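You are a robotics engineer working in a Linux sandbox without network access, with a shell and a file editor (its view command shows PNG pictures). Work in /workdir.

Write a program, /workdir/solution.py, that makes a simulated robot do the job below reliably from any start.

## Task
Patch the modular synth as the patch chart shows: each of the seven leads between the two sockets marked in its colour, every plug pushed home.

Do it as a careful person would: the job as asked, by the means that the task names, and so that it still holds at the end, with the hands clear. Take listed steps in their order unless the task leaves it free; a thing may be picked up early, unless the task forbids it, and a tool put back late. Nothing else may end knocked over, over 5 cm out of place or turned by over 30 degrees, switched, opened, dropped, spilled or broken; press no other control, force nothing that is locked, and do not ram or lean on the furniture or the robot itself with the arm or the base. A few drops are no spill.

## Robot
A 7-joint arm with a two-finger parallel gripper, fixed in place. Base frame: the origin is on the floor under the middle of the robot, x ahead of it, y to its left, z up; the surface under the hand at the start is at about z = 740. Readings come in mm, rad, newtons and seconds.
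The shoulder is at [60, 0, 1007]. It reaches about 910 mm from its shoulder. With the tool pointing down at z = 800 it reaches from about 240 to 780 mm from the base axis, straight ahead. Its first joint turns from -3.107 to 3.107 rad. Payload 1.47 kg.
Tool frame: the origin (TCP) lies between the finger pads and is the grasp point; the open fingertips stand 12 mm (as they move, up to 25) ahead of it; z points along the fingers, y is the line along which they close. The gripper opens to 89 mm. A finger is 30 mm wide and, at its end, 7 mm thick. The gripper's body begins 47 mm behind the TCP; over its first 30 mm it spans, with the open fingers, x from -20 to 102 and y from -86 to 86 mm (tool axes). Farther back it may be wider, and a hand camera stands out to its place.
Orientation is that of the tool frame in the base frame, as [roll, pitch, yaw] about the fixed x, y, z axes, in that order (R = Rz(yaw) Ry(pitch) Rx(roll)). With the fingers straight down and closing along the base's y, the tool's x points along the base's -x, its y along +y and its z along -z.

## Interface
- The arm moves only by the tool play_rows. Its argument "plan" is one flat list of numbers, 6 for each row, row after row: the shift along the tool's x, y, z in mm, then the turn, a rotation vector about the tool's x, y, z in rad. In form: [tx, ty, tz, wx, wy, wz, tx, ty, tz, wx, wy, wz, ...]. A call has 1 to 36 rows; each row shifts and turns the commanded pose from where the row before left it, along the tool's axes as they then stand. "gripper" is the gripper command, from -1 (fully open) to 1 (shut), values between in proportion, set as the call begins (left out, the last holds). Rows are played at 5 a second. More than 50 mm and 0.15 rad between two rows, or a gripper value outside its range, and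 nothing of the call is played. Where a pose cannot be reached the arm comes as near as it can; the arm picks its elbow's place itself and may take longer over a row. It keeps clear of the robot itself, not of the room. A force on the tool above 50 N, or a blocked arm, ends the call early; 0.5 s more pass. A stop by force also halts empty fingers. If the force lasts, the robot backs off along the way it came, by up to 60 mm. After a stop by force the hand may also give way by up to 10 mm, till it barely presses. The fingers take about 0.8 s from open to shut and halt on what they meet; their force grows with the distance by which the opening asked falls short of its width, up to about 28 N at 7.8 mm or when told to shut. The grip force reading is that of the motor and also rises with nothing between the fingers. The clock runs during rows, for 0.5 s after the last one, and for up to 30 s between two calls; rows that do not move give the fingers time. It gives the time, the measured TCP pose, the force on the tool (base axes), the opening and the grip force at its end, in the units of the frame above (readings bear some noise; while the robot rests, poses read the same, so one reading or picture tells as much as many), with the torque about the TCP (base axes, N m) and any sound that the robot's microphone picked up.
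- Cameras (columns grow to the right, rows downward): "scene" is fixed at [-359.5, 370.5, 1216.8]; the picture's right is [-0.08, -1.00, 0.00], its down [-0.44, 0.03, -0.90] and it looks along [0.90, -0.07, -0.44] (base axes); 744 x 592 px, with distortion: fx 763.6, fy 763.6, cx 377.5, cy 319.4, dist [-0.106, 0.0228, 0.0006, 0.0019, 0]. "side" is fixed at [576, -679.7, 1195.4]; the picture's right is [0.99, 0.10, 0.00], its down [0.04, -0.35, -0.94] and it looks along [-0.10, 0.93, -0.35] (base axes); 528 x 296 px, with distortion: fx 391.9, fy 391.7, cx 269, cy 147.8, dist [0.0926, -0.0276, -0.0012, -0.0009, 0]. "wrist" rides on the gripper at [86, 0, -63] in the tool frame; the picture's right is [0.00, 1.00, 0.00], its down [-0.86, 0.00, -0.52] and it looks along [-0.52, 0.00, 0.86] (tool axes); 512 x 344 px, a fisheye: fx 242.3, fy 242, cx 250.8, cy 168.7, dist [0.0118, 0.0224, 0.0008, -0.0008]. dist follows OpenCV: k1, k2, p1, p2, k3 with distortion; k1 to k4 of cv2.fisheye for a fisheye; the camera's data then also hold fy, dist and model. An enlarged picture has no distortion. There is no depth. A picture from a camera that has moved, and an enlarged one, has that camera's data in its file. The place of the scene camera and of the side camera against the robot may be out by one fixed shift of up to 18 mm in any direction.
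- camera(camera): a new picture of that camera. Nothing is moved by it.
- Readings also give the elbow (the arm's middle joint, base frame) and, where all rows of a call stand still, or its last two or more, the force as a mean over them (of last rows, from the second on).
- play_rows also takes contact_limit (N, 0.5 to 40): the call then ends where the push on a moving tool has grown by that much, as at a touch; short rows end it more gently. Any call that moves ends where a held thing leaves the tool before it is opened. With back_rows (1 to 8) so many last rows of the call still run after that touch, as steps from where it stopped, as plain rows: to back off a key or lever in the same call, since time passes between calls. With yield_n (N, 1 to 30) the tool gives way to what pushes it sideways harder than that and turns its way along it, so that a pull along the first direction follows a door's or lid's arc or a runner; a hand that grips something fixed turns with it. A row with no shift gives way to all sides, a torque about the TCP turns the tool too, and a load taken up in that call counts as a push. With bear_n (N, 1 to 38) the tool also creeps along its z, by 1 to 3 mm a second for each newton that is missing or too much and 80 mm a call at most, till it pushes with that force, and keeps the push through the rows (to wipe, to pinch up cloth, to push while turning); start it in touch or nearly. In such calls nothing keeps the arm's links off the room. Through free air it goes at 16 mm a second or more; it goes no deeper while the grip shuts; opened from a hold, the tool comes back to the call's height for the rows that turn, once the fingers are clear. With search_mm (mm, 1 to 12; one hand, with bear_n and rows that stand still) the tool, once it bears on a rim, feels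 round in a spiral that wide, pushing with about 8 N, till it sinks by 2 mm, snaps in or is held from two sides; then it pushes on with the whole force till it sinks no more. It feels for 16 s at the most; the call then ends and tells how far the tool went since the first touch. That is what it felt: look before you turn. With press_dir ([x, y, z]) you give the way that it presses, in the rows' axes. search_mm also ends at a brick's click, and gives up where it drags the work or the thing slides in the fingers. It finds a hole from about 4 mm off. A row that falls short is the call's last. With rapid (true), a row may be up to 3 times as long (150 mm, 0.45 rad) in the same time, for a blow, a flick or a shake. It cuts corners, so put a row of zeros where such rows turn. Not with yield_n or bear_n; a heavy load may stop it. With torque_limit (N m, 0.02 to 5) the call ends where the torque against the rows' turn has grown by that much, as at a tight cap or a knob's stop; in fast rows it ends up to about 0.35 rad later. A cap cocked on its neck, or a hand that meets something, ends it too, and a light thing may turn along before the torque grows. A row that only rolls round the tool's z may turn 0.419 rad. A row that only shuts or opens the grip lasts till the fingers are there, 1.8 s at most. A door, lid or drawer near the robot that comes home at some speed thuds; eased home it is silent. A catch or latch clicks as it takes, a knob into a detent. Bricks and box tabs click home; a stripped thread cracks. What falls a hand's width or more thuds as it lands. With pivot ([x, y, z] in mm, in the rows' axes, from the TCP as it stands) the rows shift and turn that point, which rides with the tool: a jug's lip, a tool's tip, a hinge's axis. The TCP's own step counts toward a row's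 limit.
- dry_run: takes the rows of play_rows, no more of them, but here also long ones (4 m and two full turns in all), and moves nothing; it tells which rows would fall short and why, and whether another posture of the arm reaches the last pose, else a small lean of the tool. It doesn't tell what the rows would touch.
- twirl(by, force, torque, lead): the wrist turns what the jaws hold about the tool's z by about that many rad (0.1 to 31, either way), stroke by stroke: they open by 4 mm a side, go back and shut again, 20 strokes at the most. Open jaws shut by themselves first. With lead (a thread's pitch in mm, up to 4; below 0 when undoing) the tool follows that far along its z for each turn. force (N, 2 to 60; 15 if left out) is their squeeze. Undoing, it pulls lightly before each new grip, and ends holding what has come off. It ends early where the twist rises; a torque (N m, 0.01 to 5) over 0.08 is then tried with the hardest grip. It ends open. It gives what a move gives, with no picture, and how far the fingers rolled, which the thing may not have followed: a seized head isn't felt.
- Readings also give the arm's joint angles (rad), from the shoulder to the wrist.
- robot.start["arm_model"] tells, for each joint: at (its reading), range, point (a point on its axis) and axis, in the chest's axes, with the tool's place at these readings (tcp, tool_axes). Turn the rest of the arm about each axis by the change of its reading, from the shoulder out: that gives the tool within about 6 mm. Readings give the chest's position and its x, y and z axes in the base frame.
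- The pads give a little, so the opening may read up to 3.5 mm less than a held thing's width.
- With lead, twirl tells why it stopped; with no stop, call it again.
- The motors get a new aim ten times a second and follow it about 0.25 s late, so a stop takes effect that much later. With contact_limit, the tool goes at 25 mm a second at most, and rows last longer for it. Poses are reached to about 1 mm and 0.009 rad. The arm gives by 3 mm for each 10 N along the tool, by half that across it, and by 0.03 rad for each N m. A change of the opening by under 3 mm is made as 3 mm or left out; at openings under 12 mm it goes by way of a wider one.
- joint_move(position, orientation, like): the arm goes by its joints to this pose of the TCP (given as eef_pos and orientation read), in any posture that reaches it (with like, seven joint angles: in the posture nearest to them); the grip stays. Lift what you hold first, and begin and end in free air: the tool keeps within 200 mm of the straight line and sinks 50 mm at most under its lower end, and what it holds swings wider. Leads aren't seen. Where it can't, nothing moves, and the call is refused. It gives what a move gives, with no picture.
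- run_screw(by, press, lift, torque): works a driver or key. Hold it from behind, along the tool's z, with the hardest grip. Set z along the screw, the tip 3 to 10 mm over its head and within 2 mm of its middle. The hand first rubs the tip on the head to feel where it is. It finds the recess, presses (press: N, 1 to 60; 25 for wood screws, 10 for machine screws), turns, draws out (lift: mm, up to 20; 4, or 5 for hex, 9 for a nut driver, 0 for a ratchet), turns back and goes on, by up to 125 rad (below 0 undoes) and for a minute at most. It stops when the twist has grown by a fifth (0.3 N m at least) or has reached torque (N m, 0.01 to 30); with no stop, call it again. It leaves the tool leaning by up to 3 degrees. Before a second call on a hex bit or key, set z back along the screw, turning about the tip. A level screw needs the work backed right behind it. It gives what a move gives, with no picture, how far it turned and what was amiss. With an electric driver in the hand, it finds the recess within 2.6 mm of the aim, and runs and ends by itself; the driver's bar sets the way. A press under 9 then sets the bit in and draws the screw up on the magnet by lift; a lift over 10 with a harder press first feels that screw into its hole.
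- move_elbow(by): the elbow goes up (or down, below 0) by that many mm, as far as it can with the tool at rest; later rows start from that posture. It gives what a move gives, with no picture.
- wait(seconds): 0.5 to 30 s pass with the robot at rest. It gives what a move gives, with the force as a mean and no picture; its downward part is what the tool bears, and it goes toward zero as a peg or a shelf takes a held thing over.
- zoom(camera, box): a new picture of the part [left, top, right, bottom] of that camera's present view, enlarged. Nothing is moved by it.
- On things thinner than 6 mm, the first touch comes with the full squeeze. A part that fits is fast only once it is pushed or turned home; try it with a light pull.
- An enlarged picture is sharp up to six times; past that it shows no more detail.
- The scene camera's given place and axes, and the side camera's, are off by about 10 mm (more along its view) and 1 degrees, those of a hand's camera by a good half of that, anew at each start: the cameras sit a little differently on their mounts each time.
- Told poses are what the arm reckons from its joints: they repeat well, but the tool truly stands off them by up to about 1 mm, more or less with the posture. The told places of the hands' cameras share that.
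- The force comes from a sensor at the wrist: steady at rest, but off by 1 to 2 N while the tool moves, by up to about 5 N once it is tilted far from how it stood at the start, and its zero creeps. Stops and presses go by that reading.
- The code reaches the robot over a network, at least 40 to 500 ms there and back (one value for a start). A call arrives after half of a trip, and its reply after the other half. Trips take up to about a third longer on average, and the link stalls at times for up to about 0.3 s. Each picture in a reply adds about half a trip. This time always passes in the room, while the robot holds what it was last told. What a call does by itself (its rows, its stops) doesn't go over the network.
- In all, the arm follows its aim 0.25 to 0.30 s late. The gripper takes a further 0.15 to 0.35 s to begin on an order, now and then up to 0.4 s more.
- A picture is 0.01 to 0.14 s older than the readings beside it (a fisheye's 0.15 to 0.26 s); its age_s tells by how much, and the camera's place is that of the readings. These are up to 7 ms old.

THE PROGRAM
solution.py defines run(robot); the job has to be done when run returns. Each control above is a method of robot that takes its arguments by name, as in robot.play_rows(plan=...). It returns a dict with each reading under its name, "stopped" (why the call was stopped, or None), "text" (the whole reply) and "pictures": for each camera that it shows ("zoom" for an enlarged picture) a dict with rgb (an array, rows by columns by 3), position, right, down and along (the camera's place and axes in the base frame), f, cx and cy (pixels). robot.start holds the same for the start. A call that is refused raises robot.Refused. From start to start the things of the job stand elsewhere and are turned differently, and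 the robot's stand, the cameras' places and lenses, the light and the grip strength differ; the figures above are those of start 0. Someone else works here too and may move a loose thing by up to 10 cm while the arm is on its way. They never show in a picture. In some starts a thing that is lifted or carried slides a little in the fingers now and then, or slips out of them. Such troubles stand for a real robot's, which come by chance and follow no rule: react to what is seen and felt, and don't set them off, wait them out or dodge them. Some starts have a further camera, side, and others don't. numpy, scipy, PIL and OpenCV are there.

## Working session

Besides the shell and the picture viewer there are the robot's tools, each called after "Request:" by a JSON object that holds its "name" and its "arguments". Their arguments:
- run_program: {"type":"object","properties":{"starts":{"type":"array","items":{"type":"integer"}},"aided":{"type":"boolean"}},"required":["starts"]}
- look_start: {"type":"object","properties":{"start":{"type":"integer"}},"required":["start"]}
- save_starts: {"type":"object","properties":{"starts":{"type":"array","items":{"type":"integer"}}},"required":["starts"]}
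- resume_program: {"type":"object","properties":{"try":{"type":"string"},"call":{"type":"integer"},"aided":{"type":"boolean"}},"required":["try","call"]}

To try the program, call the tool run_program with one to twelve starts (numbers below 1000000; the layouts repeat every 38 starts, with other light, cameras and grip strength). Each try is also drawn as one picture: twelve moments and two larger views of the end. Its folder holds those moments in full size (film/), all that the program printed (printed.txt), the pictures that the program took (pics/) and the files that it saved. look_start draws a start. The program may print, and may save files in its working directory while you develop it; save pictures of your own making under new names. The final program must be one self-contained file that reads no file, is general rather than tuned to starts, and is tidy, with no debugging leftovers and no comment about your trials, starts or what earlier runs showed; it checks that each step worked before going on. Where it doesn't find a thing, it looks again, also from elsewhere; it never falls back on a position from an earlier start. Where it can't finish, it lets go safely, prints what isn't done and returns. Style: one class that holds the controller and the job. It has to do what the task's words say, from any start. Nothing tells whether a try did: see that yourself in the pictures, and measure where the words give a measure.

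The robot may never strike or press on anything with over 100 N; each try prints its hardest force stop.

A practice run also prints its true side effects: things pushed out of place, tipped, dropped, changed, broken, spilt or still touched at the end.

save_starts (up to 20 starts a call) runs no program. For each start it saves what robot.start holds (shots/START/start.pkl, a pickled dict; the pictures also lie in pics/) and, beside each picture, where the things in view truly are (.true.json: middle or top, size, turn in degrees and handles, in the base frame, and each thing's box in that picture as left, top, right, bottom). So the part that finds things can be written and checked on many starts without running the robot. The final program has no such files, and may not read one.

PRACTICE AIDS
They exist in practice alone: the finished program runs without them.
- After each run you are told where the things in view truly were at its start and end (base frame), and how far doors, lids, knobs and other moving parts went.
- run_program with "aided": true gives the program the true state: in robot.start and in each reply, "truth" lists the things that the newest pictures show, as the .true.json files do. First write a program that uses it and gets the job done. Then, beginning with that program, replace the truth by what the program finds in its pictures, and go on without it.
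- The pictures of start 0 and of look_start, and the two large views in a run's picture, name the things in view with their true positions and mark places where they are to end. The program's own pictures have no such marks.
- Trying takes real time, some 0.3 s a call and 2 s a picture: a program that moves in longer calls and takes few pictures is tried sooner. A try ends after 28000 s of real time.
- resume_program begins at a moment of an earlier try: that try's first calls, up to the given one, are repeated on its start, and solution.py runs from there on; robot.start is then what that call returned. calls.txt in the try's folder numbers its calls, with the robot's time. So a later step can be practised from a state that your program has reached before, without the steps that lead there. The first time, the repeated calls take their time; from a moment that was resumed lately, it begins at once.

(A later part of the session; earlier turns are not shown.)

```bash
cd /workdir && cat src/00_head.py src/30_plugs.py src/45_grips.py
```

```text
"""Patch a modular synth as its patch chart shows.

A lying plug is taken by a corner of the finger pads with the hand leaning back over its cord,
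so that it stands upright once the hand has swung a quarter turn.  It is set into its socket,
gripped anew and pushed until it snaps.  Lengths are in mm, angles in rad, forces in N.
"""
from contextlib import suppress
from dataclasses import dataclass, replace
from itertools import permutations, product

import cv2
import numpy as np
from scipy import ndimage, optimize
from scipy.spatial.transform import Rotation

UP = np.array([0.0, 0.0, 1.0])
TABLE = 740.0

# The synth, in its own frame: u along the rows, v toward the knobs, origin amid the sockets.
PANEL_HEIGHT = 53.0
PITCH = 35.0
ROW_V = (-19.5, 19.5)
LIGHT_COLUMNS = (0, 2, 3, 5, 6, 9)
PANEL_V = (-36.8, 91.7)
CASE_U, CASE_V = 188.0, (-43.0, 98.0)
KNOB_V = 72.5
SOCKETS = [(row, column) for row in range(2) for column in range(10)]

# The chart, in its own frame: amid the sockets of its drawing, x to the right, y up along it.
CHART_SCALE, CHART_HEIGHT, CHART_LEAN = 1.114, 152.5, np.radians(30)
CHART_BOX = ((-216, -178, -12), (216, 134, 3))

# Colours of the leads and of what lies behind them, as shares of the light modules' colour.
COLOURS = {"red": (0.9, 0.24, 0.22), "yellow": (1.1, 0.93, 0.22), "purple": (0.63, 0.35, 0.85),
           "blue": (0.25, 0.42, 0.88), "green": (0.27, 0.69, 0.36), "orange": (1.12, 0.6, 0.22),
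           "white": (1.15, 1.14, 1.12)}
WOOD, CHEEK, BLACK = (0.88, 0.72, 0.5), (0.5, 0.31, 0.19), (0.2, 0.2, 0.21)

# A plug, along its axis from the barrel's front shoulder.
PIN_LENGTH, PIN_RADIUS = 14.0, 1.7
BARREL_LENGTH, BARREL_RADIUS, CHAMFER = 24.0, 5.5, 0.6
PLUG_BACK = 36.0
PROFILE = (BARREL_LENGTH, 26.0, PLUG_BACK), (BARREL_RADIUS, 4.05, 2.8)

# How far under the top of a socket's nut a pin's tip meets the panel, and the socket's spring.
RIM_DEPTH, DETENT = 1.8, 8.5

# A lead: how high it is held to hang free, and how far apart its plugs' backs may be once one is in.
HANGING, TETHER = 345.0, 215.0

# Where a lead's second plug may be landed (u from the first one's socket, v), and the hand's turn toward it.
LANDINGS, ASKEW = ((90, -190), (120, -170), (145, -150)), 0.45

# How a hanging lead is let down: share of the way from landing to socket, height, and seconds of rest.
DESCENT = (0, HANGING, 2), (0, 318, 1), (0.35, 285, 0), (0.6, 215, 0)

# How far around a standing plug, and how high over the panel, its cord may loop.
LOOP_RADIUS, LOOP_HEIGHT = 85.0, 160.0

# The hand: the rear corner of the fingertips, and the point of their ends that pushes, in the tool frame.
CORNER, LEDGE = np.array([-15.0, 0.0, 25.5]), np.array([-15.0, 0.0, 16.0])
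CAMERA, CAMERA_TILT, LINK_RADIUS = np.array([86.0, 0.0, -63.0]), -0.54, 52.0
GAP, NARROW, GRIP_DEPTH = 22.0, 18.0, 4.7

# The furthest that the hand leans at a socket, with the wrist still clear of the table.
FLATTEST = np.radians(79.5)

# How far the hand may be turned at a socket, from facing the synth squarely.
SIDES = np.radians(np.arange(-70, 71, 10))

# The turns that are tried, one after another, on a plug whose cord lies across a socket.
TURNS = (1.8, -3.6, 5.4, -7.2)

# The mast on the robot's stand, from the shoulder; the upper arm's least distance from it; how far the elbow folds.
MAST, MAST_ROOM, FOLDED = np.array([-180.0, 150.0, 0.0]), 105.0, 3.08

# Beyond this far to the synth's side, things up to this height may stand; behind it is the wall.
WORK_U, WORK_V, UNKNOWN_HEIGHT = 400.0, 330.0, 170.0


# ---------------------------------------------------------------- seeing plugs

@dataclass
class Plug:
    """The middle of a barrel's front shoulder, and the way its pin points."""
    p: np.ndarray
    a: np.ndarray

    def behind(self, length):
        return self.p - np.multiply.outer(length, self.a)

    @property
    def middle(self):
        return self.behind(BARREL_LENGTH / 2)

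    @property
    def tip(self):
        return self.behind(-PIN_LENGTH)

    @property
    def back(self):
        return self.behind(PLUG_BACK)

    @property
    def bottom(self):
        """The height of its lowest point, on the barrel or at the pin's tip."""
        barrel = self.behind([CHAMFER, BARREL_LENGTH])[:, 2].min() - BARREL_RADIUS * np.hypot(*self.a[:2])
        return min(barrel, self.behind(PIN_RADIUS - PIN_LENGTH)[2] - PIN_RADIUS)

    @property
    def on_table(self):
        """Whether it rests on the table, level or tipped a little by its cord."""
        return bool(abs(self.bottom - TABLE) < 3 and -0.3 < self.a[2] < 0.17)

    def distance(self, point):
        """How far a point is from its axis, between shoulder and back."""
        return np.linalg.norm(self.behind(np.clip((self.p - point) @ self.a, 0, PLUG_BACK)) - point)

    def out_of(self, frame):
        return Plug(frame.out(self.p), frame.R @ self.a)

    def into(self, frame):
        return Plug(frame.into(self.p), self.a @ frame.R)


def tint(rgb):
    """Shares of red and blue in a colour, and, counting less, its brightness."""
    rgb = np.asarray(rgb, np.float32)
    total = rgb.sum(-1)
    return np.stack([rgb[..., 0] / total, rgb[..., 2] / total, 0.09 * np.log(total)], -1)


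def likenesses(view, grey):
    """For each lead and pixel, 1 if it has the lead's colour, and 0 if another explains it better."""
    seen = tint((cv2.GaussianBlur(view.rgb.astype(np.float32), (0, 0), 0.7) + 2) / grey) - tint(WOOD)
    square = np.einsum("ijk,ijk->ij", seen, seen)
    shares, distances = [], []
    for way in tint([*COLOURS.values(), CHEEK, BLACK]) - tint(WOOD):
        shares.append(seen @ way / (way @ way))
        nearest = np.clip(shares[-1], 0.55, 1.25)
        distances.append(np.sqrt(np.abs(square + (way @ way) * nearest * (nearest - 2 * shares[-1]))))
    likes = {}
    for k, colour in enumerate(COLOURS):
        margin = np.min(distances[:k] + distances[k + 1:], 0) - distances[k]
        likes[colour] = np.clip(2.5 * shares[k] - 0.7, 0, 1) * np.clip(0.6 + margin / 0.03, 0, 1)
    return likes


def plug_scores(view, colour, places, ways):
    """How much the view looks like a plug (up to 1) with its shoulder at each place."""
    side = unit(np.cross(ways, places - view.frame.p))
    score = 1.0
    for coloured, weight, along, across in (
            (True, 0.7, (2, 7, 12, 17, 22), (-3.5,)), (True, 0.7, (2, 7, 12, 17, 22), (3.5,)),
            (True, 0.6, (27, 31, 35, 40), (0,)), (False, 0.8, (2, 9, 16, 23), (-8, 8)),
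            (False, 0.6, (33, 40), (-5, 5)), (False, 0.8, (-3.5, -8), (-3.2, 3.2))):
        s, w = (ticks.reshape(-1, 1) for ticks in np.meshgrid(along, across))
        values, valid = view.sample(places[:, None] - s * ways[:, None] + w * side[:, None], view.likes[colour])
        score = score * (1 - weight * np.where(valid, 1 - values if coloured else values, 0.5).mean(1))
    return score


def thick_spots(view, colour, count):
    """Pixels at which the colour lies as thick as on a barrel."""
    like = view.likes[colour]
    middle = view.rays(np.array(like.shape[::-1]) / 2)
    scale = view.focal[0] * max(-middle[2], 0.3) / (view.frame.p[2] - TABLE)
    spots = cv2.GaussianBlur(like, (0, 0), 3.5 * scale) - 0.8 * cv2.GaussianBlur(like, (0, 0), 10 * scale)
    rows, columns = np.nonzero((spots == ndimage.maximum_filter(spots, int(14 * scale) | 1)) & (spots > 0.22))
    return np.column_stack([columns, rows])[np.argsort(-spots[rows, columns])[:count]]


def way_of(bearing, pitch):
    return np.stack([np.cos(bearing) * np.cos(pitch), np.sin(bearing) * np.cos(pitch), np.sin(pitch)], -1)


def guess_plugs(views, colour, heights, pitches, count=10):
    """Plugs seen in the first view, as (score in all views, plug), best first.

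    Their barrels' middles are sought at these heights, and their pins at these pitches.
    """
    grid = np.stack(np.meshgrid(heights, np.radians(np.arange(0, 360, 15)), pitches, [-5, 0, 5], [0]), -1)
    spread = np.array([3.0 * (len(heights) > 1), 0.12, 0.15 * (len(pitches) > 1), 2.5, 1.5])
    random, eye, found = np.random.default_rng(0), views[0].frame.p, []
    for ray in views[0].rays(thick_spots(views[0], colour, count)):
        trials = grid.reshape(-1, 5)
        for shrink in (1, 0.7, 0.4, 0.25, 0):
            height, bearing, pitch, ahead, aside = trials.T
            ways = way_of(bearing, pitch)
            places = (eye + np.outer((height - eye[2]) / min(ray[2], -0.1), ray)
                      + (BARREL_LENGTH / 2 + ahead[:, None]) * ways
                      + aside[:, None] * way_of(bearing + np.pi / 2, 0 * pitch))
            scores = np.prod([plug_scores(view, colour, places, ways) for view in views], 0)
            best = np.argsort(-scores)[:5]
            trials = np.repeat(trials[best], 60, 0) + random.normal(size=(300, 5)) * spread * shrink
        found.append((scores[best[0]] ** (1 / len(views)), Plug(places[best[0]], ways[best[0]])))
    kept = []
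    for score, plug in sorted(found, key=lambda pair: -pair[0]):
        if all(np.linalg.norm(np.cross(plug.middle - other.middle, unit(other.middle - view.frame.p))) > 8
               for (_, other), view in product(kept, views)):
            kept.append((score, plug))
    return kept


def outline(plug, eye):
    """Points on a plug's outline as seen from the eye, and points 1 mm outside."""
    sight = unit(plug.p - eye)
    side = unit(np.cross(plug.a, sight))
    facing, beyond = plug.a @ sight, np.cross(side, plug.a)
    along = np.r_[np.linspace(2, 22, 9), 24.5, 25.0, 29, 32, 34.5]
    radii, further = (np.interp(s, *PROFILE)[:, None] for s in (along, along + 0.1))
    taper = (further - radii) / 0.1
    rolled = np.clip(-taper * facing / np.sqrt(1.001 - facing ** 2), -0.8, 0.8)
    points, normals = [], []
    for sign in (1, -1):
        spokes = rolled * beyond + sign * np.sqrt(1 - rolled ** 2) * side
        points.append(plug.behind(along) + radii * spokes)
        normals.append(unit(spokes + taper * plug.a))
    angles = np.radians(np.outer([1, -1], np.linspace(6 if facing > 0 else 30, 60, 5))).reshape(-1, 1)
    spokes = -np.sign(facing) * np.cos(angles) * beyond + np.sin(angles) * side
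    normals.append(unit(np.cos(angles) * np.cross(sight, side) + np.sin(angles) * side * abs(facing)))
    wide = (normals[-1] * (spokes - plug.a)).sum(1, keepdims=True) > 0
    points.append(plug.p + (BARREL_RADIUS - CHAMFER) * spokes + wide * CHAMFER * (spokes - plug.a))
    points = np.vstack(points)
    return points, points + np.vstack(normals)


def edge_offsets(view, colour, plug, reach):
    """How far outside its outline's points a plug's edge is seen (mm), and where one is seen."""
    points, outside = outline(plug, view.frame.p)
    pixel = np.linalg.norm(plug.p - view.frame.p) / view.focal[0]
    step = pixel / 2
    gap = int(max(5, 0.5 / step))
    offsets = np.arange(-int(reach / step) - gap, int(reach / step) + gap + 1) * step
    lines = points[:, None] + offsets[:, None] * (outside - points)[:, None]
    rgb, valid = view.sample(lines, cv2.GaussianBlur(view.rgb.astype(np.float32), (0, 0), 1.0))
    own = view.sample(lines, view.likes[colour])[0]
    slope = np.linalg.norm(np.gradient(rgb, axis=1), axis=-1)[:, gap:-gap]
    strength = slope * own[:, :-2 * gap] * (1 - 0.7 * own[:, 2 * gap:])
    offsets = offsets[gap:-gap]
    peak = offsets[(strength / (1 + (offsets / reach) ** 2)).argmax(1)]
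    weights = slope ** 3 * (np.abs(offsets - peak[:, None]) < 2.2 * pixel) + 1e-9
    return weights @ offsets / weights.sum(1), valid.all(1) & (strength.max(1) > 0.4)


def fit_plug(views, colour, plug, prior=None, reaches=(3.0, 1.5, 0.9)):
    """The plug whose outline fits the views, and the share of its outline that is seen to fit.

    `prior` gives further errors of a plug, in spreads, from what else is known of it.
    """
    guess = plug
    tilt = axes(plug.a, np.cross(plug.a, views[0].frame.p - plug.p))

    def plug_of(x):
        a = unit(tilt @ [0.1 * x[3], 0.1 * x[4], 1.0])
        return Plug(guess.middle + 3 * x[:3] + a * BARREL_LENGTH / 2, a)

    def in_views(x):
        plug = plug_of(x)
        shifts = np.vstack([np.zeros(3), 0.7 * x[5:].reshape(-1, 3)])
        return [Plug(plug.p + shift, plug.a) for shift in shifts]

    def misfits(x, edges):
        parts = []
        for view, plug, (pixels, normals, seen) in zip(views, in_views(x), edges):
            at = view.project(outline(plug, view.frame.p)[0])
            parts.append((((at - pixels) * normals).sum(1))[seen])
        return np.concatenate(parts)

    x = np.zeros(2 + 3 * len(views))
    for reach in reaches:
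        edges = []
        for view, plug in zip(views, in_views(x)):
            offsets, seen = edge_offsets(view, colour, plug, reach)
            at, outside = (view.project(points) for points in outline(plug, view.frame.p))
            scale = np.linalg.norm(outside - at, axis=1, keepdims=True) + 1e-9
            spread = np.hypot(0.35, scale * 0.06 * reach)
            edges.append((at + offsets[:, None] * (outside - at), (outside - at) / scale / spread, seen))
        x = optimize.least_squares(
            lambda x: np.r_[softened(misfits(x, edges)), x * np.where(np.arange(len(x)) < 5, 0.4, 1.0),
                            prior(plug_of(x)) if prior else []], x, max_nfev=12).x
    return plug_of(x), (np.abs(misfits(x, edges)) < 2.5).sum() / sum(len(edge[2]) for edge in edges)


def fit_rims(view, plug, spreads):
    """A held plug, seen from behind, by its three rims; and how plainly these show (from about 0.5 on, well).

    `spreads` tell how well its place along its axis, its place across it and its pitch were known.
    """
    side = unit(np.cross(plug.a, view.frame.p - plug.p))
    near = np.cross(side, plug.a)
    shifts, asides = np.arange(-8, 8.01, 0.08), np.arange(-1.5, 1.51, 0.15)
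    image = cv2.GaussianBlur(np.sqrt(view.rgb.astype(np.float32) + 4), (0, 0), 1.3)
    stations, profiles, places = np.array([CHAMFER, BARREL_LENGTH, PLUG_BACK]), [], []
    for along, radius, arc in zip(stations, np.interp(stations, *PROFILE), (0.9, 0.9, 1.5)):
        angles = np.linspace(-arc, arc, 17)[:, None]
        spokes = np.cos(angles) * near + np.sin(angles) * side
        middles = plug.behind(along) + shifts[:, None, None] * near + asides[:, None] * side
        inner, outer = (view.sample(middles.reshape(-1, 1, 3) + (radius + step) * spokes, image)[0]
                        for step in (-0.15, 0.15))
        contrast = np.linalg.norm(outer - inner, axis=-1).reshape(len(shifts), len(asides), -1)
        strength = np.log1p(contrast / 0.2).mean(-1)
        profiles.append(strength.max(1) - np.median(strength))
        places.append(middles[np.arange(len(shifts)), strength.argmax(1)])
    front, back = np.indices((len(shifts),) * 2)
    rear = np.round(front + (back - front) * (stations[1] - stations[0]) / (stations[2] - stations[0])).astype(int)
    pitch = (shifts[back] - shifts[front]) / PLUG_BACK
    rear_profile = ndimage.maximum_filter1d(profiles[1], 3)
    plain = np.cbrt(np.maximum(0.03, [profiles[0][front], rear_profile[rear], profiles[2][back]]).prod(0))
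    best = (plain / (1 + (pitch / 0.3) ** 2 + (shifts[rear] / 7) ** 2)).argmax()
    picks = front.flat[best], rear.flat[best], back.flat[best]
    seen = [view.project(places[k][pick - 1 + profiles[k][max(pick - 1, 0):pick + 2].argmax()])
            for k, pick in enumerate(picks)]
    scale = np.linalg.norm(plug.p - view.frame.p) / view.focal[0]

    def plug_of(x):
        a = unit(plug.a + x[2] * spreads[2] * near + x[4] * 0.02 * side)
        shift = x[0] * spreads[0] * plug.a + x[1] * spreads[1] * near + x[3] * 0.3 * side
        return Plug(plug.behind(17) + shift + 17 * a, a)

    x = optimize.least_squares(lambda x: np.r_[
        ((view.project(plug_of(x).behind(stations)) - seen) * scale / [0.3, 0.08]).ravel(), x], np.zeros(5)).x
    return plug_of(x), plain.flat[best]


def resting(known):
    """The prior of a plug that rests on the table, pitched about as known but hardly with its pin up."""
    return lambda plug: [(plug.bottom - TABLE) / 0.4, (plug.a[2] - min(known.a[2], 0)) / 0.1, max(plug.a[2], 0) / 0.02]


def near_to(known, eye, depth_spread, angle_spread):
    """The prior of a plug whose distance from the eye and whose direction are about known."""
    return lambda plug: np.r_[(plug.behind(20) - known.behind(20)) @ unit(known.p - eye) / depth_spread,
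                              (plug.a - known.a) / angle_spread]


def standing_height(view, colour, place):
    """How far over a socket's place its plug's shoulder is, as seen from aslant; None if it is not seen well."""
    toward = axes(UP, view.frame.p - place)
    plug, share = fit_plug([view], colour, Plug(place + 3 * UP, -UP),
                           lambda plug: np.r_[((plug.p - place) @ toward)[:2] / [0.1, 1.0], (plug.a + UP) / 0.004])
    return plug.p[2] - place[2] if share > 0.7 else None


def cord_points(views, colour):
    """Points of a lead's cord on which three views agree, and the way that it runs at each."""
    thin = [cv2.morphologyEx(view.likes[colour], cv2.MORPH_TOPHAT, np.ones((25, 25))) for view in views]
    pixels = np.argwhere(cv2.erode(thin[0], np.ones((3, 3))) > 0.5)[:, ::-1]
    if len(pixels) < 20:
        return np.zeros((0, 3)), np.zeros((0, 3))
    rays, eye = views[0].rays(pixels[::len(pixels) // 700 + 1]), views[0].frame.p
    heights = TABLE + np.arange(2, 190, 1.5)
    lines = eye + rays[:, None] * ((heights - eye[2]) / np.minimum(rays[:, 2:], -0.1))[..., None]
    agreement = np.prod([np.multiply(*view.sample(lines, cv2.GaussianBlur(image, (0, 0), 1.5)))
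                         for view, image in zip(views[1:], thin[1:])], 0)
    points = lines[np.arange(len(lines)), agreement.argmax(1)][agreement.max(1) > 0.35]
    middles, ways = [], []
    for point in points[::3]:
        near = points[np.linalg.norm(points - point, axis=1) < 12]
        if len(near) >= 8:
            _, spreads, directions = np.linalg.svd(near - near.mean(0))
            if spreads[0] > 2.5 * spreads[1]:
                middles.append(near.mean(0))
                ways.append(directions[0])
    return np.reshape(middles, (-1, 3)), np.reshape(ways, (-1, 3))


# ---------------------------------------------------------------- grips

def lowest_corner(pose):
    """The height of the lowest corner of the fingertips, opened for a plug."""
    return pose.out([[x, y * (GAP / 2 + 7), CORNER[2]] for x in (-15, 15) for y in (-1, 1)])[:, 2].min()


@dataclass(frozen=True)
class Grip:
    """How the hand holds a barrel: at an angle to it, the camera on the pin's side (1) or the cord's."""
    angle: float
    side: int
    along: float
    roll: float = 0.0

    @property
    def for_plugging(self):
        return replace(self, roll=0.0) in PLUGGING

    @property
    def steep(self):
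        """The like grip with the hand more nearly upright, to lay the plug down with."""
        return replace(self, angle=np.clip(self.angle, *np.radians([60, 120])), roll=0.0)

    def down(self, plug):
        return turn(plug.a * self.roll) @ unit(plug.a * plug.a[2] - UP)

    def on(self, plug):
        """The hand's pose: the fingertips' lowest corner so far along the plug, past its axis or on the table."""
        eased = Plug(plug.p, unit(plug.a * [1, 1, 0.5])) if plug.on_table else plug
        down, c, s = self.down(eased), np.cos(self.angle), np.sin(self.angle)
        R = axes(eased.a * c + down * s, self.side * (eased.a * s - down * c))
        corner = CORNER * [self.side * (1 if c >= 0 else -1), 1, 1]
        pose = Frame(plug.behind(self.along) + GRIP_DEPTH * down - R @ corner, R)
        if plug.on_table:
            return pose.shifted(UP * (TABLE + BARREL_RADIUS - GRIP_DEPTH - lowest_corner(pose)))
        return pose

    def before(self, plug):
        """The pose from which the hand takes a last look and closes in."""
        pose = self.on(plug)
        return pose.shifted(-45 * pose.R[:, 2] - 10 * self.down(plug))


def centred(angle):
    """How far along a plug the fingertips' lowest corner is when the pads are centred on its barrel."""
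    slope = np.tan(angle)
    return BARREL_LENGTH / 2 + np.clip(GRIP_DEPTH * (slope - 1 / slope) / 2, -15, 15)


PLUGGING = [Grip(np.radians(angle), -1, 28.0) for angle in (75, 79, 68)]


AS_TAKEN = Plug(np.array([-13.5, 0.0, 28.5]), np.array([-np.sin(PLUGGING[0].angle), 0.0, np.cos(PLUGGING[0].angle)]))


def presenting(held, tip, camera):
    """The hand's pose, at this heading, in which a held plug stands upright with its tip at a place."""
    R = leaning(camera, min(np.arccos(held.a[2]), FLATTEST))
    R = turn(heading(camera) * (np.cross(R @ held.a, -UP) @ heading(camera))) @ R
    return Frame(tip - R @ held.tip, R)


def carrying(held, middle, camera):
    """The hand's pose, at this heading, in which a held plug lies level about a place."""
    R = leaning(camera, np.arccos(held.a[2]) - np.pi / 2)
    return Frame(middle - R @ held.middle, R)


def pushing(shoulder, camera):
    """The hand's pose with the fingers' lower edges just behind the barrel of a standing plug."""
    R = leaning(camera, PLUGGING[0].angle)
    return Frame(shoulder + UP * (BARREL_LENGTH + 4) - R @ LEDGE, R)


def grips_on(plug):
    """Grips for plugging, and others by which a plug can only be moved about, each with what speaks against it."""
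    rolls = np.radians([0, -8, 8] if plug.on_table else [0, -15, 15, -35, 35, -60, 60, -90, 90])
    grips = list(zip((0.0, 0.3, 0.5), PLUGGING)) + [
        (3 + 0.8 * np.cos(angle) ** 2 + 0.04 * shift, Grip(angle, side, centred(angle) + shift))
        for angle, shift, side in product(np.radians([45, 60, 75, 89, 105, 120, 135]), (0, 7), (1, -1))]
    return [(cost + abs(roll) * (5 if plug.on_table else 0.4), replace(grip, roll=roll))
            for (cost, grip), roll in product(grips, rolls)]


def underfoot(views, pose):
    """How much of any lead lies where the fingers of this pose come down."""
    x, y = np.meshgrid(np.linspace(-15, 15, 11), [-19, -15, -11.5, -8.5, 8.5, 11.5, 15, 19])
    ends = pose.out(np.stack([x, y, np.full_like(x, CORNER[2])], -1)).reshape(-1, 3)
    lowest = ends[:, 2].min()
    backs = ends[ends[:, 2] < lowest + 1] - np.array([3, 6, 9, 12])[:, None, None] * pose.R[:, 2]
    points = np.vstack([ends, *backs])
    points = points[points[:, 2] < lowest + 6] * [1, 1, 0] + UP * (lowest + 3)
    seen = [np.max([view.sample(points[None], like)[0] for like in view.likes.values()], 0) for view in views]
    return np.sqrt(6 * np.min(seen, 0).mean())


def lead_order(patch):
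    """The leads in an order that fills a back socket, where possible, before the one in front of it."""
    order, left = [], dict(patch)
    while left:
        waiting = {socket for pair in left.values() for socket in pair}
        order.append(min(left, key=lambda name: (
            sum((1, column) in waiting - set(left[name]) for row, column in left[name] if row == 0),
            -sum(row for row, _ in left[name]), max(column for _, column in left[name]))))
        del left[order[-1]]
    return order
```

```bash
cd /workdir && cat src/40_room.py; cat dev/mk.py dev/e6.py dev/rec.py dev/verify.py
```

```text
# ---------------------------------------------------------------- keeping clear of the room

def box_points(low, high, step):
    """Points all over the faces of a box."""
    ticks = [np.linspace(a, b, int(np.ceil((b - a) / step)) + 1) for a, b in zip(low, high)]
    points = np.stack(np.meshgrid(*ticks), -1).reshape(-1, 3)
    return points[((points == low) | (points == high)).any(1)]


def box_distance(points, low, high):
    out = np.maximum(np.subtract(low, points), np.subtract(points, high))
    return np.linalg.norm(np.maximum(out, 0), axis=-1) + np.minimum(out.max(-1), 0)


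def from_case(synth, points):
    """How far points are from the synth's case, seen from above."""
    return box_distance(synth.into(points)[..., :2], (-CASE_U, CASE_V[0]), (CASE_U, CASE_V[1]))


def hand_outline(opening):
    """Points on the hand, in the tool frame, and the room that each should have."""
    half = opening / 2
    fingers = np.vstack([box_points((-15, half, -10), (15, half + 8, CORNER[2]), 10),
                         box_points((-11, half, -25), (11, half + 16, 12), 16)])
    body = np.vstack([box_points(low, high, 22) for low, high in (
        ((-14, -max(54, half + 42), -75), (14, max(54, half + 42), -30)),
        ((-22, -53, -70), (22, 53, -42)), ((-32, -53, -110), (32, 53, -70)),
        ((-39, -50, -180), (39, 50, -110)), ((-58, -22, -122), (-30, 22, -72)),
        ((40, -8, -122), (72, 8, -90)))])
    camera = CAMERA + box_points((-14, -14, -27), (14, 14, 0), 14) @ turn([0, CAMERA_TILT, 0]).T
    return (np.vstack([fingers, fingers * [1, -1, 1], body, camera]),
            np.repeat([0.0, 3.0, 7.0], [2 * len(fingers), len(body), len(camera)]))


def link_spheres(joint_points, tool_places):
    """Centres of spheres of LINK_RADIUS that cover forearm and wrist."""
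    elbow, wrist, flange = joint_points[:, 3], joint_points[:, 5], joint_points[:, 6]
    back = unit(flange - tool_places)
    return np.stack([elbow + (wrist - elbow) * share for share in (0.3, 0.55, 0.8, 1.0)]
                    + [flange + back * 50, flange + back * 95], 1)


@dataclass
class Room:
    """What stands in the way: table, synth, chart, standing plugs and the unknown to the sides."""
    synth: Frame
    chart: Frame
    column: np.ndarray
    plugs: tuple = ()
    edge: Frame = None

    def distance(self, points, near=None):
        """How far points are from all but the table; around `near` nothing unknown stands."""
        local = self.synth.into(points)
        gap = np.minimum(box_distance(local, (-CASE_U, CASE_V[0], -99), (CASE_U, CASE_V[1], 0)),
                         box_distance(local, (-170, KNOB_V - 12, 0), (170, KNOB_V + 12, 20)))
        gap = np.minimum(gap, box_distance(self.chart.into(points), *CHART_BOX) - 6)
        gap = np.minimum(gap, np.maximum(np.linalg.norm(points[..., :2] - self.column[:2], axis=-1) - 55,
                                         points[..., 2] - self.column[2] - 55))
        for socket in self.plugs:
            off = local - socket_place(socket)
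            radial = np.linalg.norm(off[..., :2], axis=-1) - BARREL_RADIUS
            gap = np.minimum(gap, np.maximum(radial, off[..., 2] - PLUG_BACK - 4))
        aside = np.maximum(WORK_U - np.abs(local[..., 0]), points[..., 2] - TABLE - UNKNOWN_HEIGHT)
        if near is not None:
            aside = np.maximum(aside, 115 - np.linalg.norm((points - near)[..., :2], axis=-1))
        return np.minimum(np.minimum(gap, aside), WORK_V - local[..., 1])

    def clearance(self, poses, opening, spheres=None, near=None):
        """The room to spare at each pose, for the hand and, if given, for the links' spheres."""
        outline, room = hand_outline(opening)
        points = np.array([pose.out(outline) for pose in poses])
        gap = (np.minimum(self.distance(points, near), points[..., 2] - TABLE + 4) - room).min(1)
        if spheres is not None:
            links = np.minimum(self.distance(spheres, near), spheres[..., 2] - TABLE)
            gap = np.minimum(gap, links.min(1) - LINK_RADIUS)
        return gap

    def from_loops(self, poses):
        """How far the hand is, at each pose, from where the cords of the standing plugs may loop."""
        outline = hand_outline(GAP)[0][::3]
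        local = self.synth.into([pose.out(outline) for pose in poses])
        gap = np.full(len(poses), 200.0)
        for socket in self.plugs:
            radial = np.linalg.norm((local - socket_place(socket))[..., :2], axis=-1)
            gap = np.minimum(gap, np.maximum(radial - LOOP_RADIUS, local[..., 2] - LOOP_HEIGHT).min(1))
        return gap

    def on_table(self, points):
        """How far places are within the free part of the table."""
        level = points * [1, 1, 0] + UP * (TABLE + 45)
        return np.minimum(self.distance(level), self.edge.into(level)[..., 1])

    def hides(self, eye, point):
        line = point + np.linspace(0.06, 1, 40)[:, None] * (eye - point)
        return self.distance(line, point).min() < 0


def glide(start, goal, count=None):
    """Poses straight from start to goal, so many or a row apart."""
    twist = turn_between(start.R, goal.R)
    count = count or int(max(np.linalg.norm(goal.p - start.p) / 45, np.linalg.norm(twist) / 0.135)) + 1
    return [Frame(start.p + (goal.p - start.p) * share, turn(twist * share) @ start.R)
            for share in np.arange(1, count + 1) / count]


def rows_along(start, poses):
    rows = []
    for pose in poses:
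        rows.append(np.r_[start.into(pose.p), turn_between(start.R, pose.R) @ start.R])
        start = pose
    return rows


class Litter:
    """A map of where each lead was last seen to lie on the table."""
    CELL, LOW, HIGH = 4.0, np.array([-200.0, -800.0]), np.array([900.0, 800.0])

    def __init__(self):
        columns, rows = ((self.HIGH - self.LOW) / self.CELL).astype(int)
        self.maps = {colour: np.zeros((rows, columns), bool) for colour in COLOURS}

    def note(self, view, grey, synth):
        """Bring the map up to date wherever a view shows the table."""
        grid = plane_grid(upright(0, 0, TABLE + 3, 0), *(np.arange(low, high, self.CELL)
                                                         for low, high in zip(self.LOW, self.HIGH)))
        rgb, valid = view.sample(grid)
        valid &= rgb.sum(-1) > 0.25 * grey.sum()
        for height in np.linspace(0, PANEL_HEIGHT, 5):
            valid &= from_case(synth, grid + (view.frame.p - grid) * height / (view.frame.p[2] - TABLE)) > 1
        for colour, like in view.likes.items():
            self.maps[colour][valid] = view.sample(grid, cv2.dilate(like, np.ones((3, 3))))[0][valid] > 0.6

    def places(self, colour):
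        """Where a lead lies; wide patches of its colour are something else."""
        wide = ndimage.binary_dilation(ndimage.binary_opening(self.maps[colour], np.ones((7, 7))), iterations=4)
        cells = self.LOW + self.CELL * np.argwhere(self.maps[colour] & ~wide)[:, ::-1]
        return np.column_stack([cells, np.full(len(cells), TABLE)])

    def bend(self, colour, plug):
        """1 if, looking the way its pin points, most of a plug's lead lies to its left, else -1."""
        offsets = self.places(colour) - plug.middle
        near = offsets[np.linalg.norm(offsets, axis=1) < 180]
        return 1 if (near @ np.cross(UP, plug.a)).sum() > 0 else -1

    def at(self, points, but):
        """Whether any lead but one lies at these points."""
        others = np.any([seen for colour, seen in self.maps.items() if colour != but], 0)
        cells = np.round((points[..., :2] - self.LOW) / self.CELL).astype(int)
        return others[np.clip(cells[..., 1], 0, len(others) - 1), np.clip(cells[..., 0], 0, others.shape[1] - 1)]
import sys,glob
src=''.join(open(f).read() for f in sorted(glob.glob('/workdir/src/*.py')))
for n in sys.argv[1:]: src+='\n\n'+open(f'/workdir/dev/{n}.py').read()
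compile(src,'solution.py','exec'); open('/workdir/solution.py','w').write(src); print(len(src.splitlines()),'lines')
_pl=Patcher.patch_lead
def pl(j,colour,n):
    if colour not in j.undone(): return
    _pl(j,colour,n); print(colour,[int(s in j.seated) for s in j.patch[colour]],round(j.robot.t),end='; '); checkpoint(colour)
    if j.robot.t>2600: raise Failed('too long')
Patcher.patch_lead=pl
_pr=Patcher.prepare
def pr(j): _pr(j); checkpoint('prepared')
Patcher.prepare=pr
trace(Patcher,['return_to','is_home','inspect','cord_across','turn_plug','swing_range','standing_proud'])
trace(None,['standing_height'])
def run(robot):
    j=Patcher(Rec(robot)); J[0]=j; J.append(robot.start)
    SNAP.update('tug let_go draw_out turn_plug'.split())
    try: j.work()
    except Exception as e: print(repr(e)); log(traceback.format_exc())
import pickle, time, sys, os, traceback
np.set_printoptions(precision=2, suppress=True, linewidth=200)
LOG=open('log.txt','a',buffering=1)
def log(*a): print(*a,file=LOG)
class Rec:
    """dev proxy: logs calls"""
    def __init__(s, robot, n=0):
        s._r=robot; s.start=robot.start; s.Refused=robot.Refused; s.n=n; s.t0=time.time(); s.truth=robot.start.get('truth'); s.t=robot.start.get('t',0); s.maxf=0
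    def __getattr__(s, name):
        f=getattr(s._r,name)
        def call(**k):
            s.n+=1
            try: r=f(**k)
            except s.Refused as e: log(f'   [{s.n}] {name} REFUSED',str(e)[:160],np.round(k.get('like',0),1)); s.n-=1; raise
            if r.get('truth') is not None and r.get('pictures'): s.truth=r['truth']
            o={a:(np.round(b,2).tolist() if isinstance(b,(list,float)) else b) for a,b in k.items() if a not in('plan','like','orientation','position','press_dir')}
            if 'eef_pos' in r:
                s.t=r['t']
                log(f"   [{s.n} t={r['t']}] {name} {len(k.get('plan',[]))//6} {o or ''} p={r['eef_pos']} F={r['wrist_force']} w={r['gripper_width']} q={np.round(r['joint angles'],1).tolist()}", r.get('heard',''), (r['stopped'] or '')[:70], r.get('fell short',''))
            else:
                log(f"   [{s.n}] {name} {o}")
                if name=='zoom' and k['camera']=='wrist' and J[0] is not None and DISC:
                    j=J[0]; v=View.of(r['pictures']['zoom']); R=v.frame.R@j.eye.R.T; p=v.frame.p-R@j.eye.p
                    log('   disc base',p-j.tool.p,'cam',v.frame.p-j.tool.out(j.eye.p),'rot(mrad)',1000*turn_between(j.tool.R,R),'z',j.tool.R[:,2],'x',j.tool.R[:,0])
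            return r
        return call
def fmt(x):
    if isinstance(x,Plug): return f'Plug({x.p},{x.a})'
    if isinstance(x,Grip): return f'Grip({np.degrees(x.angle):.0f},{x.side},{x.along:.0f},{np.degrees(x.roll):.0f})'
    if isinstance(x,View): return 'V'
    if isinstance(x,Frame): return f'F({x.p})'
    if isinstance(x,(list,tuple)): return '['+','.join(fmt(y) for y in x[:4])+']'
    if isinstance(x,dict): return str(list(x))
    if isinstance(x,np.ndarray) and x.ndim>1: return f'{x[0].round(1)}..{x[-1].round(1)}' if x.shape[1]==7 else 'M'
    if isinstance(x,(float,np.floating)): return f'{x:.2f}'
    return str(x)
J=[None]; DISC=False
def checkpoint(tag):
    j=J[0]; d={k:v for k,v in j.__dict__.items() if k not in('robot','reply','random')}
    d['sightings']=[(replace(v,rgb=v.rgb[:,:,:0],likes=None),f) for v,f in d['sightings']]
    d['litter']={c:np.packbits(m) for c,m in j.litter.maps.items()}
    def plain(x):
        if hasattr(x,'__dataclass_fields__'): return ('@',type(x).__name__,{k:plain(v) for k,v in x.__dict__.items()})
        if isinstance(x,dict): return {k:plain(v) for k,v in x.items()}
        if isinstance(x,(list,tuple)): return type(x)(plain(y) for y in x)
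        return x
    os.makedirs('ck',exist_ok=True); pickle.dump(plain(d),open(f'ck_{j.robot.n}.pkl','wb')); log(f'CK {j.robot.n} {tag}')
def restore(robot,tr,n):
    def back(x):
        if isinstance(x,tuple) and len(x)==3 and isinstance(x[0],str) and x[0]=='@': return globals()[x[1]](**{k:back(v) for k,v in x[2].items()})
        if isinstance(x,dict): return {k:back(v) for k,v in x.items()}
        if isinstance(x,(list,tuple)): return type(x)(back(y) for y in x)
        return x
    j=Patcher.__new__(Patcher); j.__dict__=back(pickle.load(open(f'/workdir/runs/{tr}/ck_{n}.pkl','rb')))
    L=Litter()
    for c,m in j.litter.items(): L.maps[c]=np.unpackbits(m)[:L.maps[c].size].reshape(L.maps[c].shape).astype(bool)
    j.litter=L; j.robot=Rec(robot,n); j.reply=robot.start
    j.__dict__.setdefault('bias',np.zeros(3)); j.random=np.random.default_rng(1); j.__dict__.setdefault('doubt',0.0); j.__dict__.setdefault('turns',{c:list(TURNS) for c in COLOURS})
    J[0]=j; return j
SNAP=set()
def snap(tag,cams=('scene',)):
    j=J[0]
    for cam in cams:
        try:
            v=View.of(J[1]['pictures'][cam]); c=v.project(j.room.synth.out([0,-50,40])); s=v.focal[0]*270/np.linalg.norm(j.room.synth.p-v.frame.p)
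            H,W=v.rgb.shape[:2]
            r=j.robot.zoom(camera=cam,box=[int(max(0,c[0]-s)),int(max(0,c[1]-.8*s)),int(min(W,c[0]+s)),int(min(H,c[1]+.8*s))])
            cv2.imwrite(f'd_{j.robot.n:04d}_{tag}.jpg',r['pictures']['zoom']['rgb'][...,::-1])
        except Exception as e: log('snap failed',e)
def trace(owner,names):
    for name in names:
        def wrap(f,name=name):
            def g(*a,**k):
                args=a[1:] if owner is Patcher else a
                if owner is Patcher: log(f'> {name}',*map(fmt,args))
                try: r=f(*a,**k)
                except Failed as e:
                    log(f'! {name} Failed: {e}')
                    if name in('grasp','set_in','push_home','bring'): scene(name)
                    raise
                j=J[0]
                if r is not None or name in('check_held',): log(f'< {name}',fmt(r),*(['held',fmt(j.held)] if name in('check_held',) else []))
                if name in SNAP: snap(name)
                return r
            return g
        if owner is Patcher: setattr(Patcher,name,wrap(getattr(Patcher,name)))
        else: globals()[name]=wrap(globals()[name])
trace(Patcher,'find_synth read_patch calibrate survey locate plugs_near seen_anew grasp release hoist lay_down close_on handy_spots first_passable lay_out tug let_go draw_near take check_held bring find_socket withdraw set_in push_home plug_in entry sight_synth check_synth plan_lead take_by_neck draw_out'.split())
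trace(None,['fit_plug','fit_rims'])
def near(tag,point,r=70):
    j=J[0]; v=View.of(J[1]['pictures']['scene']); c=v.project(point); s=max(45,v.focal[0]*r/np.linalg.norm(point-v.frame.p))
    H,W=v.rgb.shape[:2]
    a=j.robot.zoom(camera='scene',box=[int(max(0,c[0]-s)),int(max(0,c[1]-.8*s)),int(min(W,c[0]+s)),int(min(H,c[1]+.8*s))])['pictures']['zoom']['rgb']
    cv2.imwrite(f'n_{j.robot.n:04d}_{tag}.jpg',a[...,::-1])
def scene(tag):
    j=J[0]; p=j.tool.out(CORNER); near('f_'+tag,p,90)
    v=j.picture(p,45); cv2.imwrite(f'n_{j.robot.n:04d}_w_{tag}.jpg',v.rgb[...,::-1])
def here(robot,tr,ck,n,start):
    j=restore(robot,tr,ck); j.robot.n=n; J.append(pickle.load(open(f'/workdir/shots/{start}/start.pkl','rb')))
    j.note(j.robot.wait(seconds=0.5)); return j
"""verify.py OUT.png RUN... : heights of all plugs from the last slanted close-ups, and crops of orange and white"""
import sys; sys.path.insert(0,'/workdir/dev')
from heights import *
def measure(run):
    synth,mount,grey=calibrate(run); fs=files(run)[-50:-1]
    res={}; crops={}; groups=[]; last=None
    for f in fs:
        v=mounted(load(f),mount)
        if last is None or np.linalg.norm(v.frame.p-last)>3: groups.append([])
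        last=v.frame.p; groups[-1].append((f,v))
    bare=set(SOCKETS)-{s for p in PATCH.values() for s in p}; first=synth
    for f in [files(run)[-1]]+[g[0][0] for g in groups][::-1]:
        v=mounted(load(f),mount); found=find_sockets(v,synth,10,bare)
        if len(found)>=4:
            moved,mis=laid_over(np.array([socket_place(s) for s in found]),v.at_height(list(found.values()),synth.p[2]),synth)
            ends=np.array([[-157,0,0],[157,0,0]]); off=np.linalg.norm(moved.out(ends)-synth.out(ends),axis=1)
            if mis<0.7 and v.rays(np.array(v.rgb.shape[1::-1])/2)[2]<-0.85:
                print(run,'ends moved',off.round(1),'misfit',round(mis,2),len(found))
                if off.max()>1.5: synth=moved
                break
    for g in groups:
        if len(g)<12: continue
        hs={}
        for f,v in g[1:]:
            v.likes=likenesses(v,grey); mid=np.array(v.rgb.shape[1::-1])/2
            c,s=min(((c,s) for c in PATCH for s in PATCH[c]),key=lambda t:np.linalg.norm(v.project(synth.out(socket_place(t[1]))+18*UP)-mid))
            place=synth.out(socket_place(s)); toward=axes(UP,v.frame.p-place)
            p,share=fit_plug([v],c,Plug(place+3*UP,-UP),lambda p:np.r_[((p.p-place)@toward)[:2]/[0.1,1.0],(p.a+UP)/0.004])
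            if share>0.7: hs[c,s]=p.p[2]-place[2]
            px=v.project(place+np.outer([-6,14,34],UP)); r=int(0.75*np.linalg.norm(px[2]-px[0]))+12
            d=px[2]-px[0]; ang=np.degrees(np.arctan2(d[0],-d[1]))
            M=cv2.getRotationMatrix2D(tuple(px[1]),ang,100/r); M[:,2]+=np.array([80,100])-px[1]
            im=cv2.warpAffine(v.rgb[...,::-1].copy(),M,(160,200),flags=cv2.INTER_CUBIC)
            im=np.clip(im*(150/max(60,grey.mean())),0,255).astype(np.uint8)
            crops.setdefault((c,s),[]).append((share,im))
        m=np.median(list(hs.values())) if hs else 0
        for k,h in hs.items(): res.setdefault(k,[]).append(h-m)
    line=run+'  '+'  '.join(f'{c[:3]}{"fb"[s[0]]}{s[1]}:'+('/'.join(f'{h:+.1f}' for h in res.get((c,s),[])) or '?') for c in PATCH for s in PATCH[c])
    return line,crops
if __name__=='__main__':
    with Pool(2) as P: out=P.map(measure,sys.argv[2:])
    rows=[]
    for run,(line,crops) in zip(sys.argv[2:],out):
        print(line); row=[]
        for c,s in [('blue',(0,5))]+[(c,s) for c in('orange','white') for s in PATCH[c]]:
            ims=[im for _,im in sorted(crops.get((c,s),[]),key=lambda t:-t[0])][:2]
            ims+=[np.zeros((200,160,3),np.uint8)]*(2-len(ims))
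            for im in ims:
                im=im.copy(); cv2.putText(im,f'{run[9:]} {c[:3]} f{s[1]}',(2,12),0,0.42,(0,255,255),1); row.append(im)
        rows.append(np.hstack(row))
    cv2.imwrite(sys.argv[1],np.vstack(rows))
```

```bash
cd /workdir && ls runs | tail -8; grep -v '^   \[' runs/056_start1/log.txt | grep -v 'fit_plug\|fit_rims' | cut -c1-220 | head -120
```

```text
054_start138
054_start142
054_start146
055_start138
055_start24
056_start1
056_start12
056_start28
> find_synth
> sight_synth V 60
< sight_synth True
> read_patch
< read_patch ['yellow', 'blue', 'green', 'orange', 'white', 'purple', 'red']
> calibrate
> sight_synth V 30
< sight_synth True
> sight_synth V 30
< sight_synth True
> sight_synth V 8
< sight_synth True
> sight_synth V 8
< sight_synth True
> sight_synth V 8
< sight_synth True
> survey
CK 35 prepared
> plug_in red
> cord_across red
> plan_lead red
> entry Plug([-13.5   0.   28.5],[-0.97  0.    0.26]) [1,2] 0.00
< entry [0.11,0.78,[ 0.7  0.4 -0.   1.7 -0.   1.3 -0.1]..[ 0.5  0.6  0.1  2.5 -0.2 -1.3 -0.1]]
> entry Plug([-13.5   0.   28.5],[-0.97  0.    0.26]) [1,1] -0.45
< entry [0.29,0.26,[0.8 0.4 0.  1.7 0.1 1.3 0.5]..[ 1.2  0.7  0.1  2.2  1.  -1.3 -0.2]]
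> entry Plug([-13.5   0.   28.5],[-0.97  0.    0.26]) [1,1] 0.45
< entry [0.31,1.30,[ 0.7  0.4 -0.   1.7 -0.1  1.3 -0.5]..[ 0.3  0.7 -0.1  2.2 -1.1 -1.3  0.2]]
> entry Plug([-13.5   0.   28.5],[-0.97  0.    0.26]) [1,1] 0.00
< entry [0.11,0.78,[ 0.8  0.4 -0.   1.7 -0.   1.3 -0. ]..[ 0.7  0.6  0.   2.6 -0.  -1.4 -0. ]]
> entry Plug([-13.5   0.   28.5],[-0.97  0.    0.26]) [1,2] -0.45
< entry [0.27,0.26,[0.7 0.4 0.  1.7 0.1 1.3 0.5]..[ 1.1  0.7  0.1  2.3  0.9 -1.3 -0.1]]
> entry Plug([-13.5   0.   28.5],[-0.97  0.    0.26]) [1,2] 0.45
< entry [0.34,1.30,[ 0.7  0.4 -0.   1.6 -0.1  1.3 -0.6]..[ 0.3  0.8 -0.1  2.1 -1.2 -1.3  0.3]]
> take red
> locate red
> plugs_near red [380.28 490.42 745.5 ]
< plugs_near [[Plug([414.62 512.81 744.99],[ 0.67 -0.74 -0.01]),[V,V]],[Plug([387.76 482.28 745.05],[ 0.69 -0.72 -0.  ]),[V,V]]]
< locate [[Plug([414.62 512.81 744.99],[ 0.67 -0.74 -0.01]),[V,V]],[Plug([387.76 482.28 745.05],[ 0.69 -0.72 -0.  ]),[V,V]]]
> draw_near [[Plug([387.76 482.28 745.05],[ 0.69 -0.72 -0.  ]),Grip(75,-1,28,0)],[Plug([414.62 512.81 744.99],[ 0.67 -0.74 -0.01]),Grip(75,-1,28,0)],[Plug([387.76 482.28 745.05],[ 0.69 -0.72 -0.  ]),Grip(79,-1,28,0)],[Pl
< draw_near [Plug([387.76 482.28 745.05],[ 0.69 -0.72 -0.  ]),Grip(75,-1,28,0)]
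> grasp red Plug([387.76 482.28 745.05],[ 0.69 -0.72 -0.  ]) Grip(75,-1,28,0)
> seen_anew red Plug([387.76 482.28 745.05],[ 0.69 -0.72 -0.  ]) 1.00
< seen_anew Plug([388.17 482.98 745.99],[ 0.69 -0.72  0.04])
> seen_anew red Plug([388.17 482.98 745.99],[ 0.69 -0.72  0.04]) 2.00
< seen_anew Plug([387.06 484.17 745.99],[ 0.69 -0.72  0.04])
> close_on red Plug([388.17 482.98 745.99],[ 0.69 -0.72  0.04]) F([373.95 497.77 769.45]) Grip(75,-1,28,0)
> bring red
> check_held [2.00,1.00,0.12]
< check_held True held Plug([-14.52  -0.44  28.66],[-0.97  0.    0.26])
> entry Plug([-14.52  -0.44  28.66],[-0.97  0.    0.26]) [1,1] -0.45
< entry [0.29,0.26,[0.8 0.4 0.  1.7 0.1 1.3 0.5]..[ 1.2  0.7  0.1  2.2  1.  -1.3 -0.2]]
> lay_out [421.12 215.95 739.87] [506.93 427.2  792.87] M
> hoist
< bring [[1,1],0.26]
> set_in red [1,1] 0.26
> check_held [1.50,0.70,0.08]
< check_held True held Plug([-14.73  -0.74  27.25],[-0.98 -0.    0.18])
> find_socket [1,1]
< find_socket [505.82 427.03 792.87]
> check_held [1.00,0.70,0.08]
< check_held True held Plug([-14.8   -0.48  27.2 ],[-0.98 -0.    0.18])
> check_held [0.70,0.70,0.05]
< check_held True held Plug([-14.69  -0.5   27.25],[-0.98 -0.01  0.19])
< set_in [505.82 427.03 792.87]
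> push_home [1,1] [505.82 427.03 792.87] 0.26
> take_by_neck [505.82 427.03 792.87] 0.26 26.00
< push_home True
> withdraw
> plug_in red
> cord_across red
> take red
> locate red
> plugs_near red [442.57 268.76 753.12]
< plugs_near [[Plug([489.63 272.61 748.84],[-0.51 -0.61 -0.6 ]),[V,V]]]
< locate [[Plug([489.63 272.61 748.84],[-0.51 -0.61 -0.6 ]),[V,V]]]
> draw_near [[Plug([489.63 272.61 748.84],[-0.51 -0.61 -0.6 ]),Grip(75,-1,28,0)],[Plug([489.63 272.61 748.84],[-0.51 -0.61 -0.6 ]),Grip(75,-1,28,15)],[Plug([489.63 272.61 748.84],[-0.51 -0.61 -0.6 ]),Grip(75,-1,28,-15)],
< draw_near [Plug([489.63 272.61 748.84],[-0.51 -0.61 -0.6 ]),Grip(75,-1,28,0)]
> grasp red Plug([489.63 272.61 748.84],[-0.51 -0.61 -0.6 ]) Grip(75,-1,28,0)
> seen_anew red Plug([489.63 272.61 748.84],[-0.51 -0.61 -0.6 ]) 1.00
< seen_anew Plug([489.82 272.46 749.68],[-0.55 -0.66 -0.52])
> seen_anew red Plug([489.82 272.46 749.68],[-0.55 -0.66 -0.52]) 2.00
< seen_anew Plug([489.85 273.03 750.49],[-0.56 -0.68 -0.48])
> close_on red Plug([489.82 272.46 749.68],[-0.55 -0.66 -0.52]) F([492.9  276.15 780.48]) Grip(75,-1,28,0)
> bring red
> check_held [2.00,1.00,0.12]
< check_held True held Plug([-15.24  -0.71  29.24],[-0.94 -0.02  0.35])
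> entry Plug([-15.24  -0.71  29.24],[-0.94 -0.02  0.35]) [1,2] 0.00
< entry [0.07,0.78,[ 0.7  0.5 -0.   1.5 -0.   1.5 -0.1]..[ 0.6  0.5  0.   2.6 -0.1 -1.2 -0. ]]
< bring [[1,2],0.78]
> set_in red [1,2] 0.78
> check_held [1.50,0.70,0.08]
< check_held True held Plug([-15.5   -0.56  28.99],[-0.95 -0.    0.31])
> find_socket [1,2]
< find_socket [530.71 402.03 792.87]
> check_held [1.00,0.70,0.08]
< check_held True held Plug([-15.47  -0.55  28.93],[-0.95 -0.    0.31])
> check_held [0.70,0.70,0.05]
< check_held True held Plug([-15.01  -0.7   28.61],[-0.95 -0.    0.32])
< set_in [530.71 402.03 792.87]
> push_home [1,2] [530.71 402.03 792.87] 0.78
> take_by_neck [530.71 402.03 792.87] 0.78 26.00
< push_home True
> withdraw
CK 140 red
> plug_in purple
> cord_across purple
> check_synth []
< check_synth V
> plan_lead purple
> entry Plug([-13.5   0.   28.5],[-0.97  0.    0.26]) [1,5] 0.00
< entry [0.12,0.78,[ 0.5  0.5 -0.   1.6 -0.1  1.4 -0.2]..[ 0.2  0.7  0.   2.4 -0.5 -1.3  0. ]]
> entry Plug([-13.5   0.   28.5],[-0.97  0.    0.26]) [1,0] -0.45
< entry [0.32,0.26,[0.8 0.4 0.  1.7 0.1 1.3 0.6]..[ 1.3  0.8  0.1  2.2  1.1 -1.3 -0.2]]
> entry Plug([-13.5   0.   28.5],[-0.97  0.    0.26]) [1,0] 0.45
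< entry [0.52,0.95,[ 0.8  0.4 -0.   1.7 -0.   1.3 -0.1]..[ 0.5  0.6  0.2  2.5 -0.3 -1.3 -0.1]]
> entry Plug([-13.5   0.   28.5],[-0.97  0.    0.26]) [1,0] 0.00
< entry [0.11,0.78,[0.8 0.4 0.  1.7 0.  1.3 0. ]..[ 1.   0.6 -0.1  2.6  0.1 -1.4  0.1]]
> entry Plug([-13.5   0.   28.5],[-0.97  0.    0.26]) [1,5] -0.45
< entry [0.21,0.26,[0.6 0.5 0.  1.6 0.1 1.3 0.3]..[ 0.8  0.7  0.   2.4  0.6 -1.3 -0. ]]
> entry Plug([-13.5   0.   28.5],[-0.97  0.    0.26]) [1,5] 0.45
```

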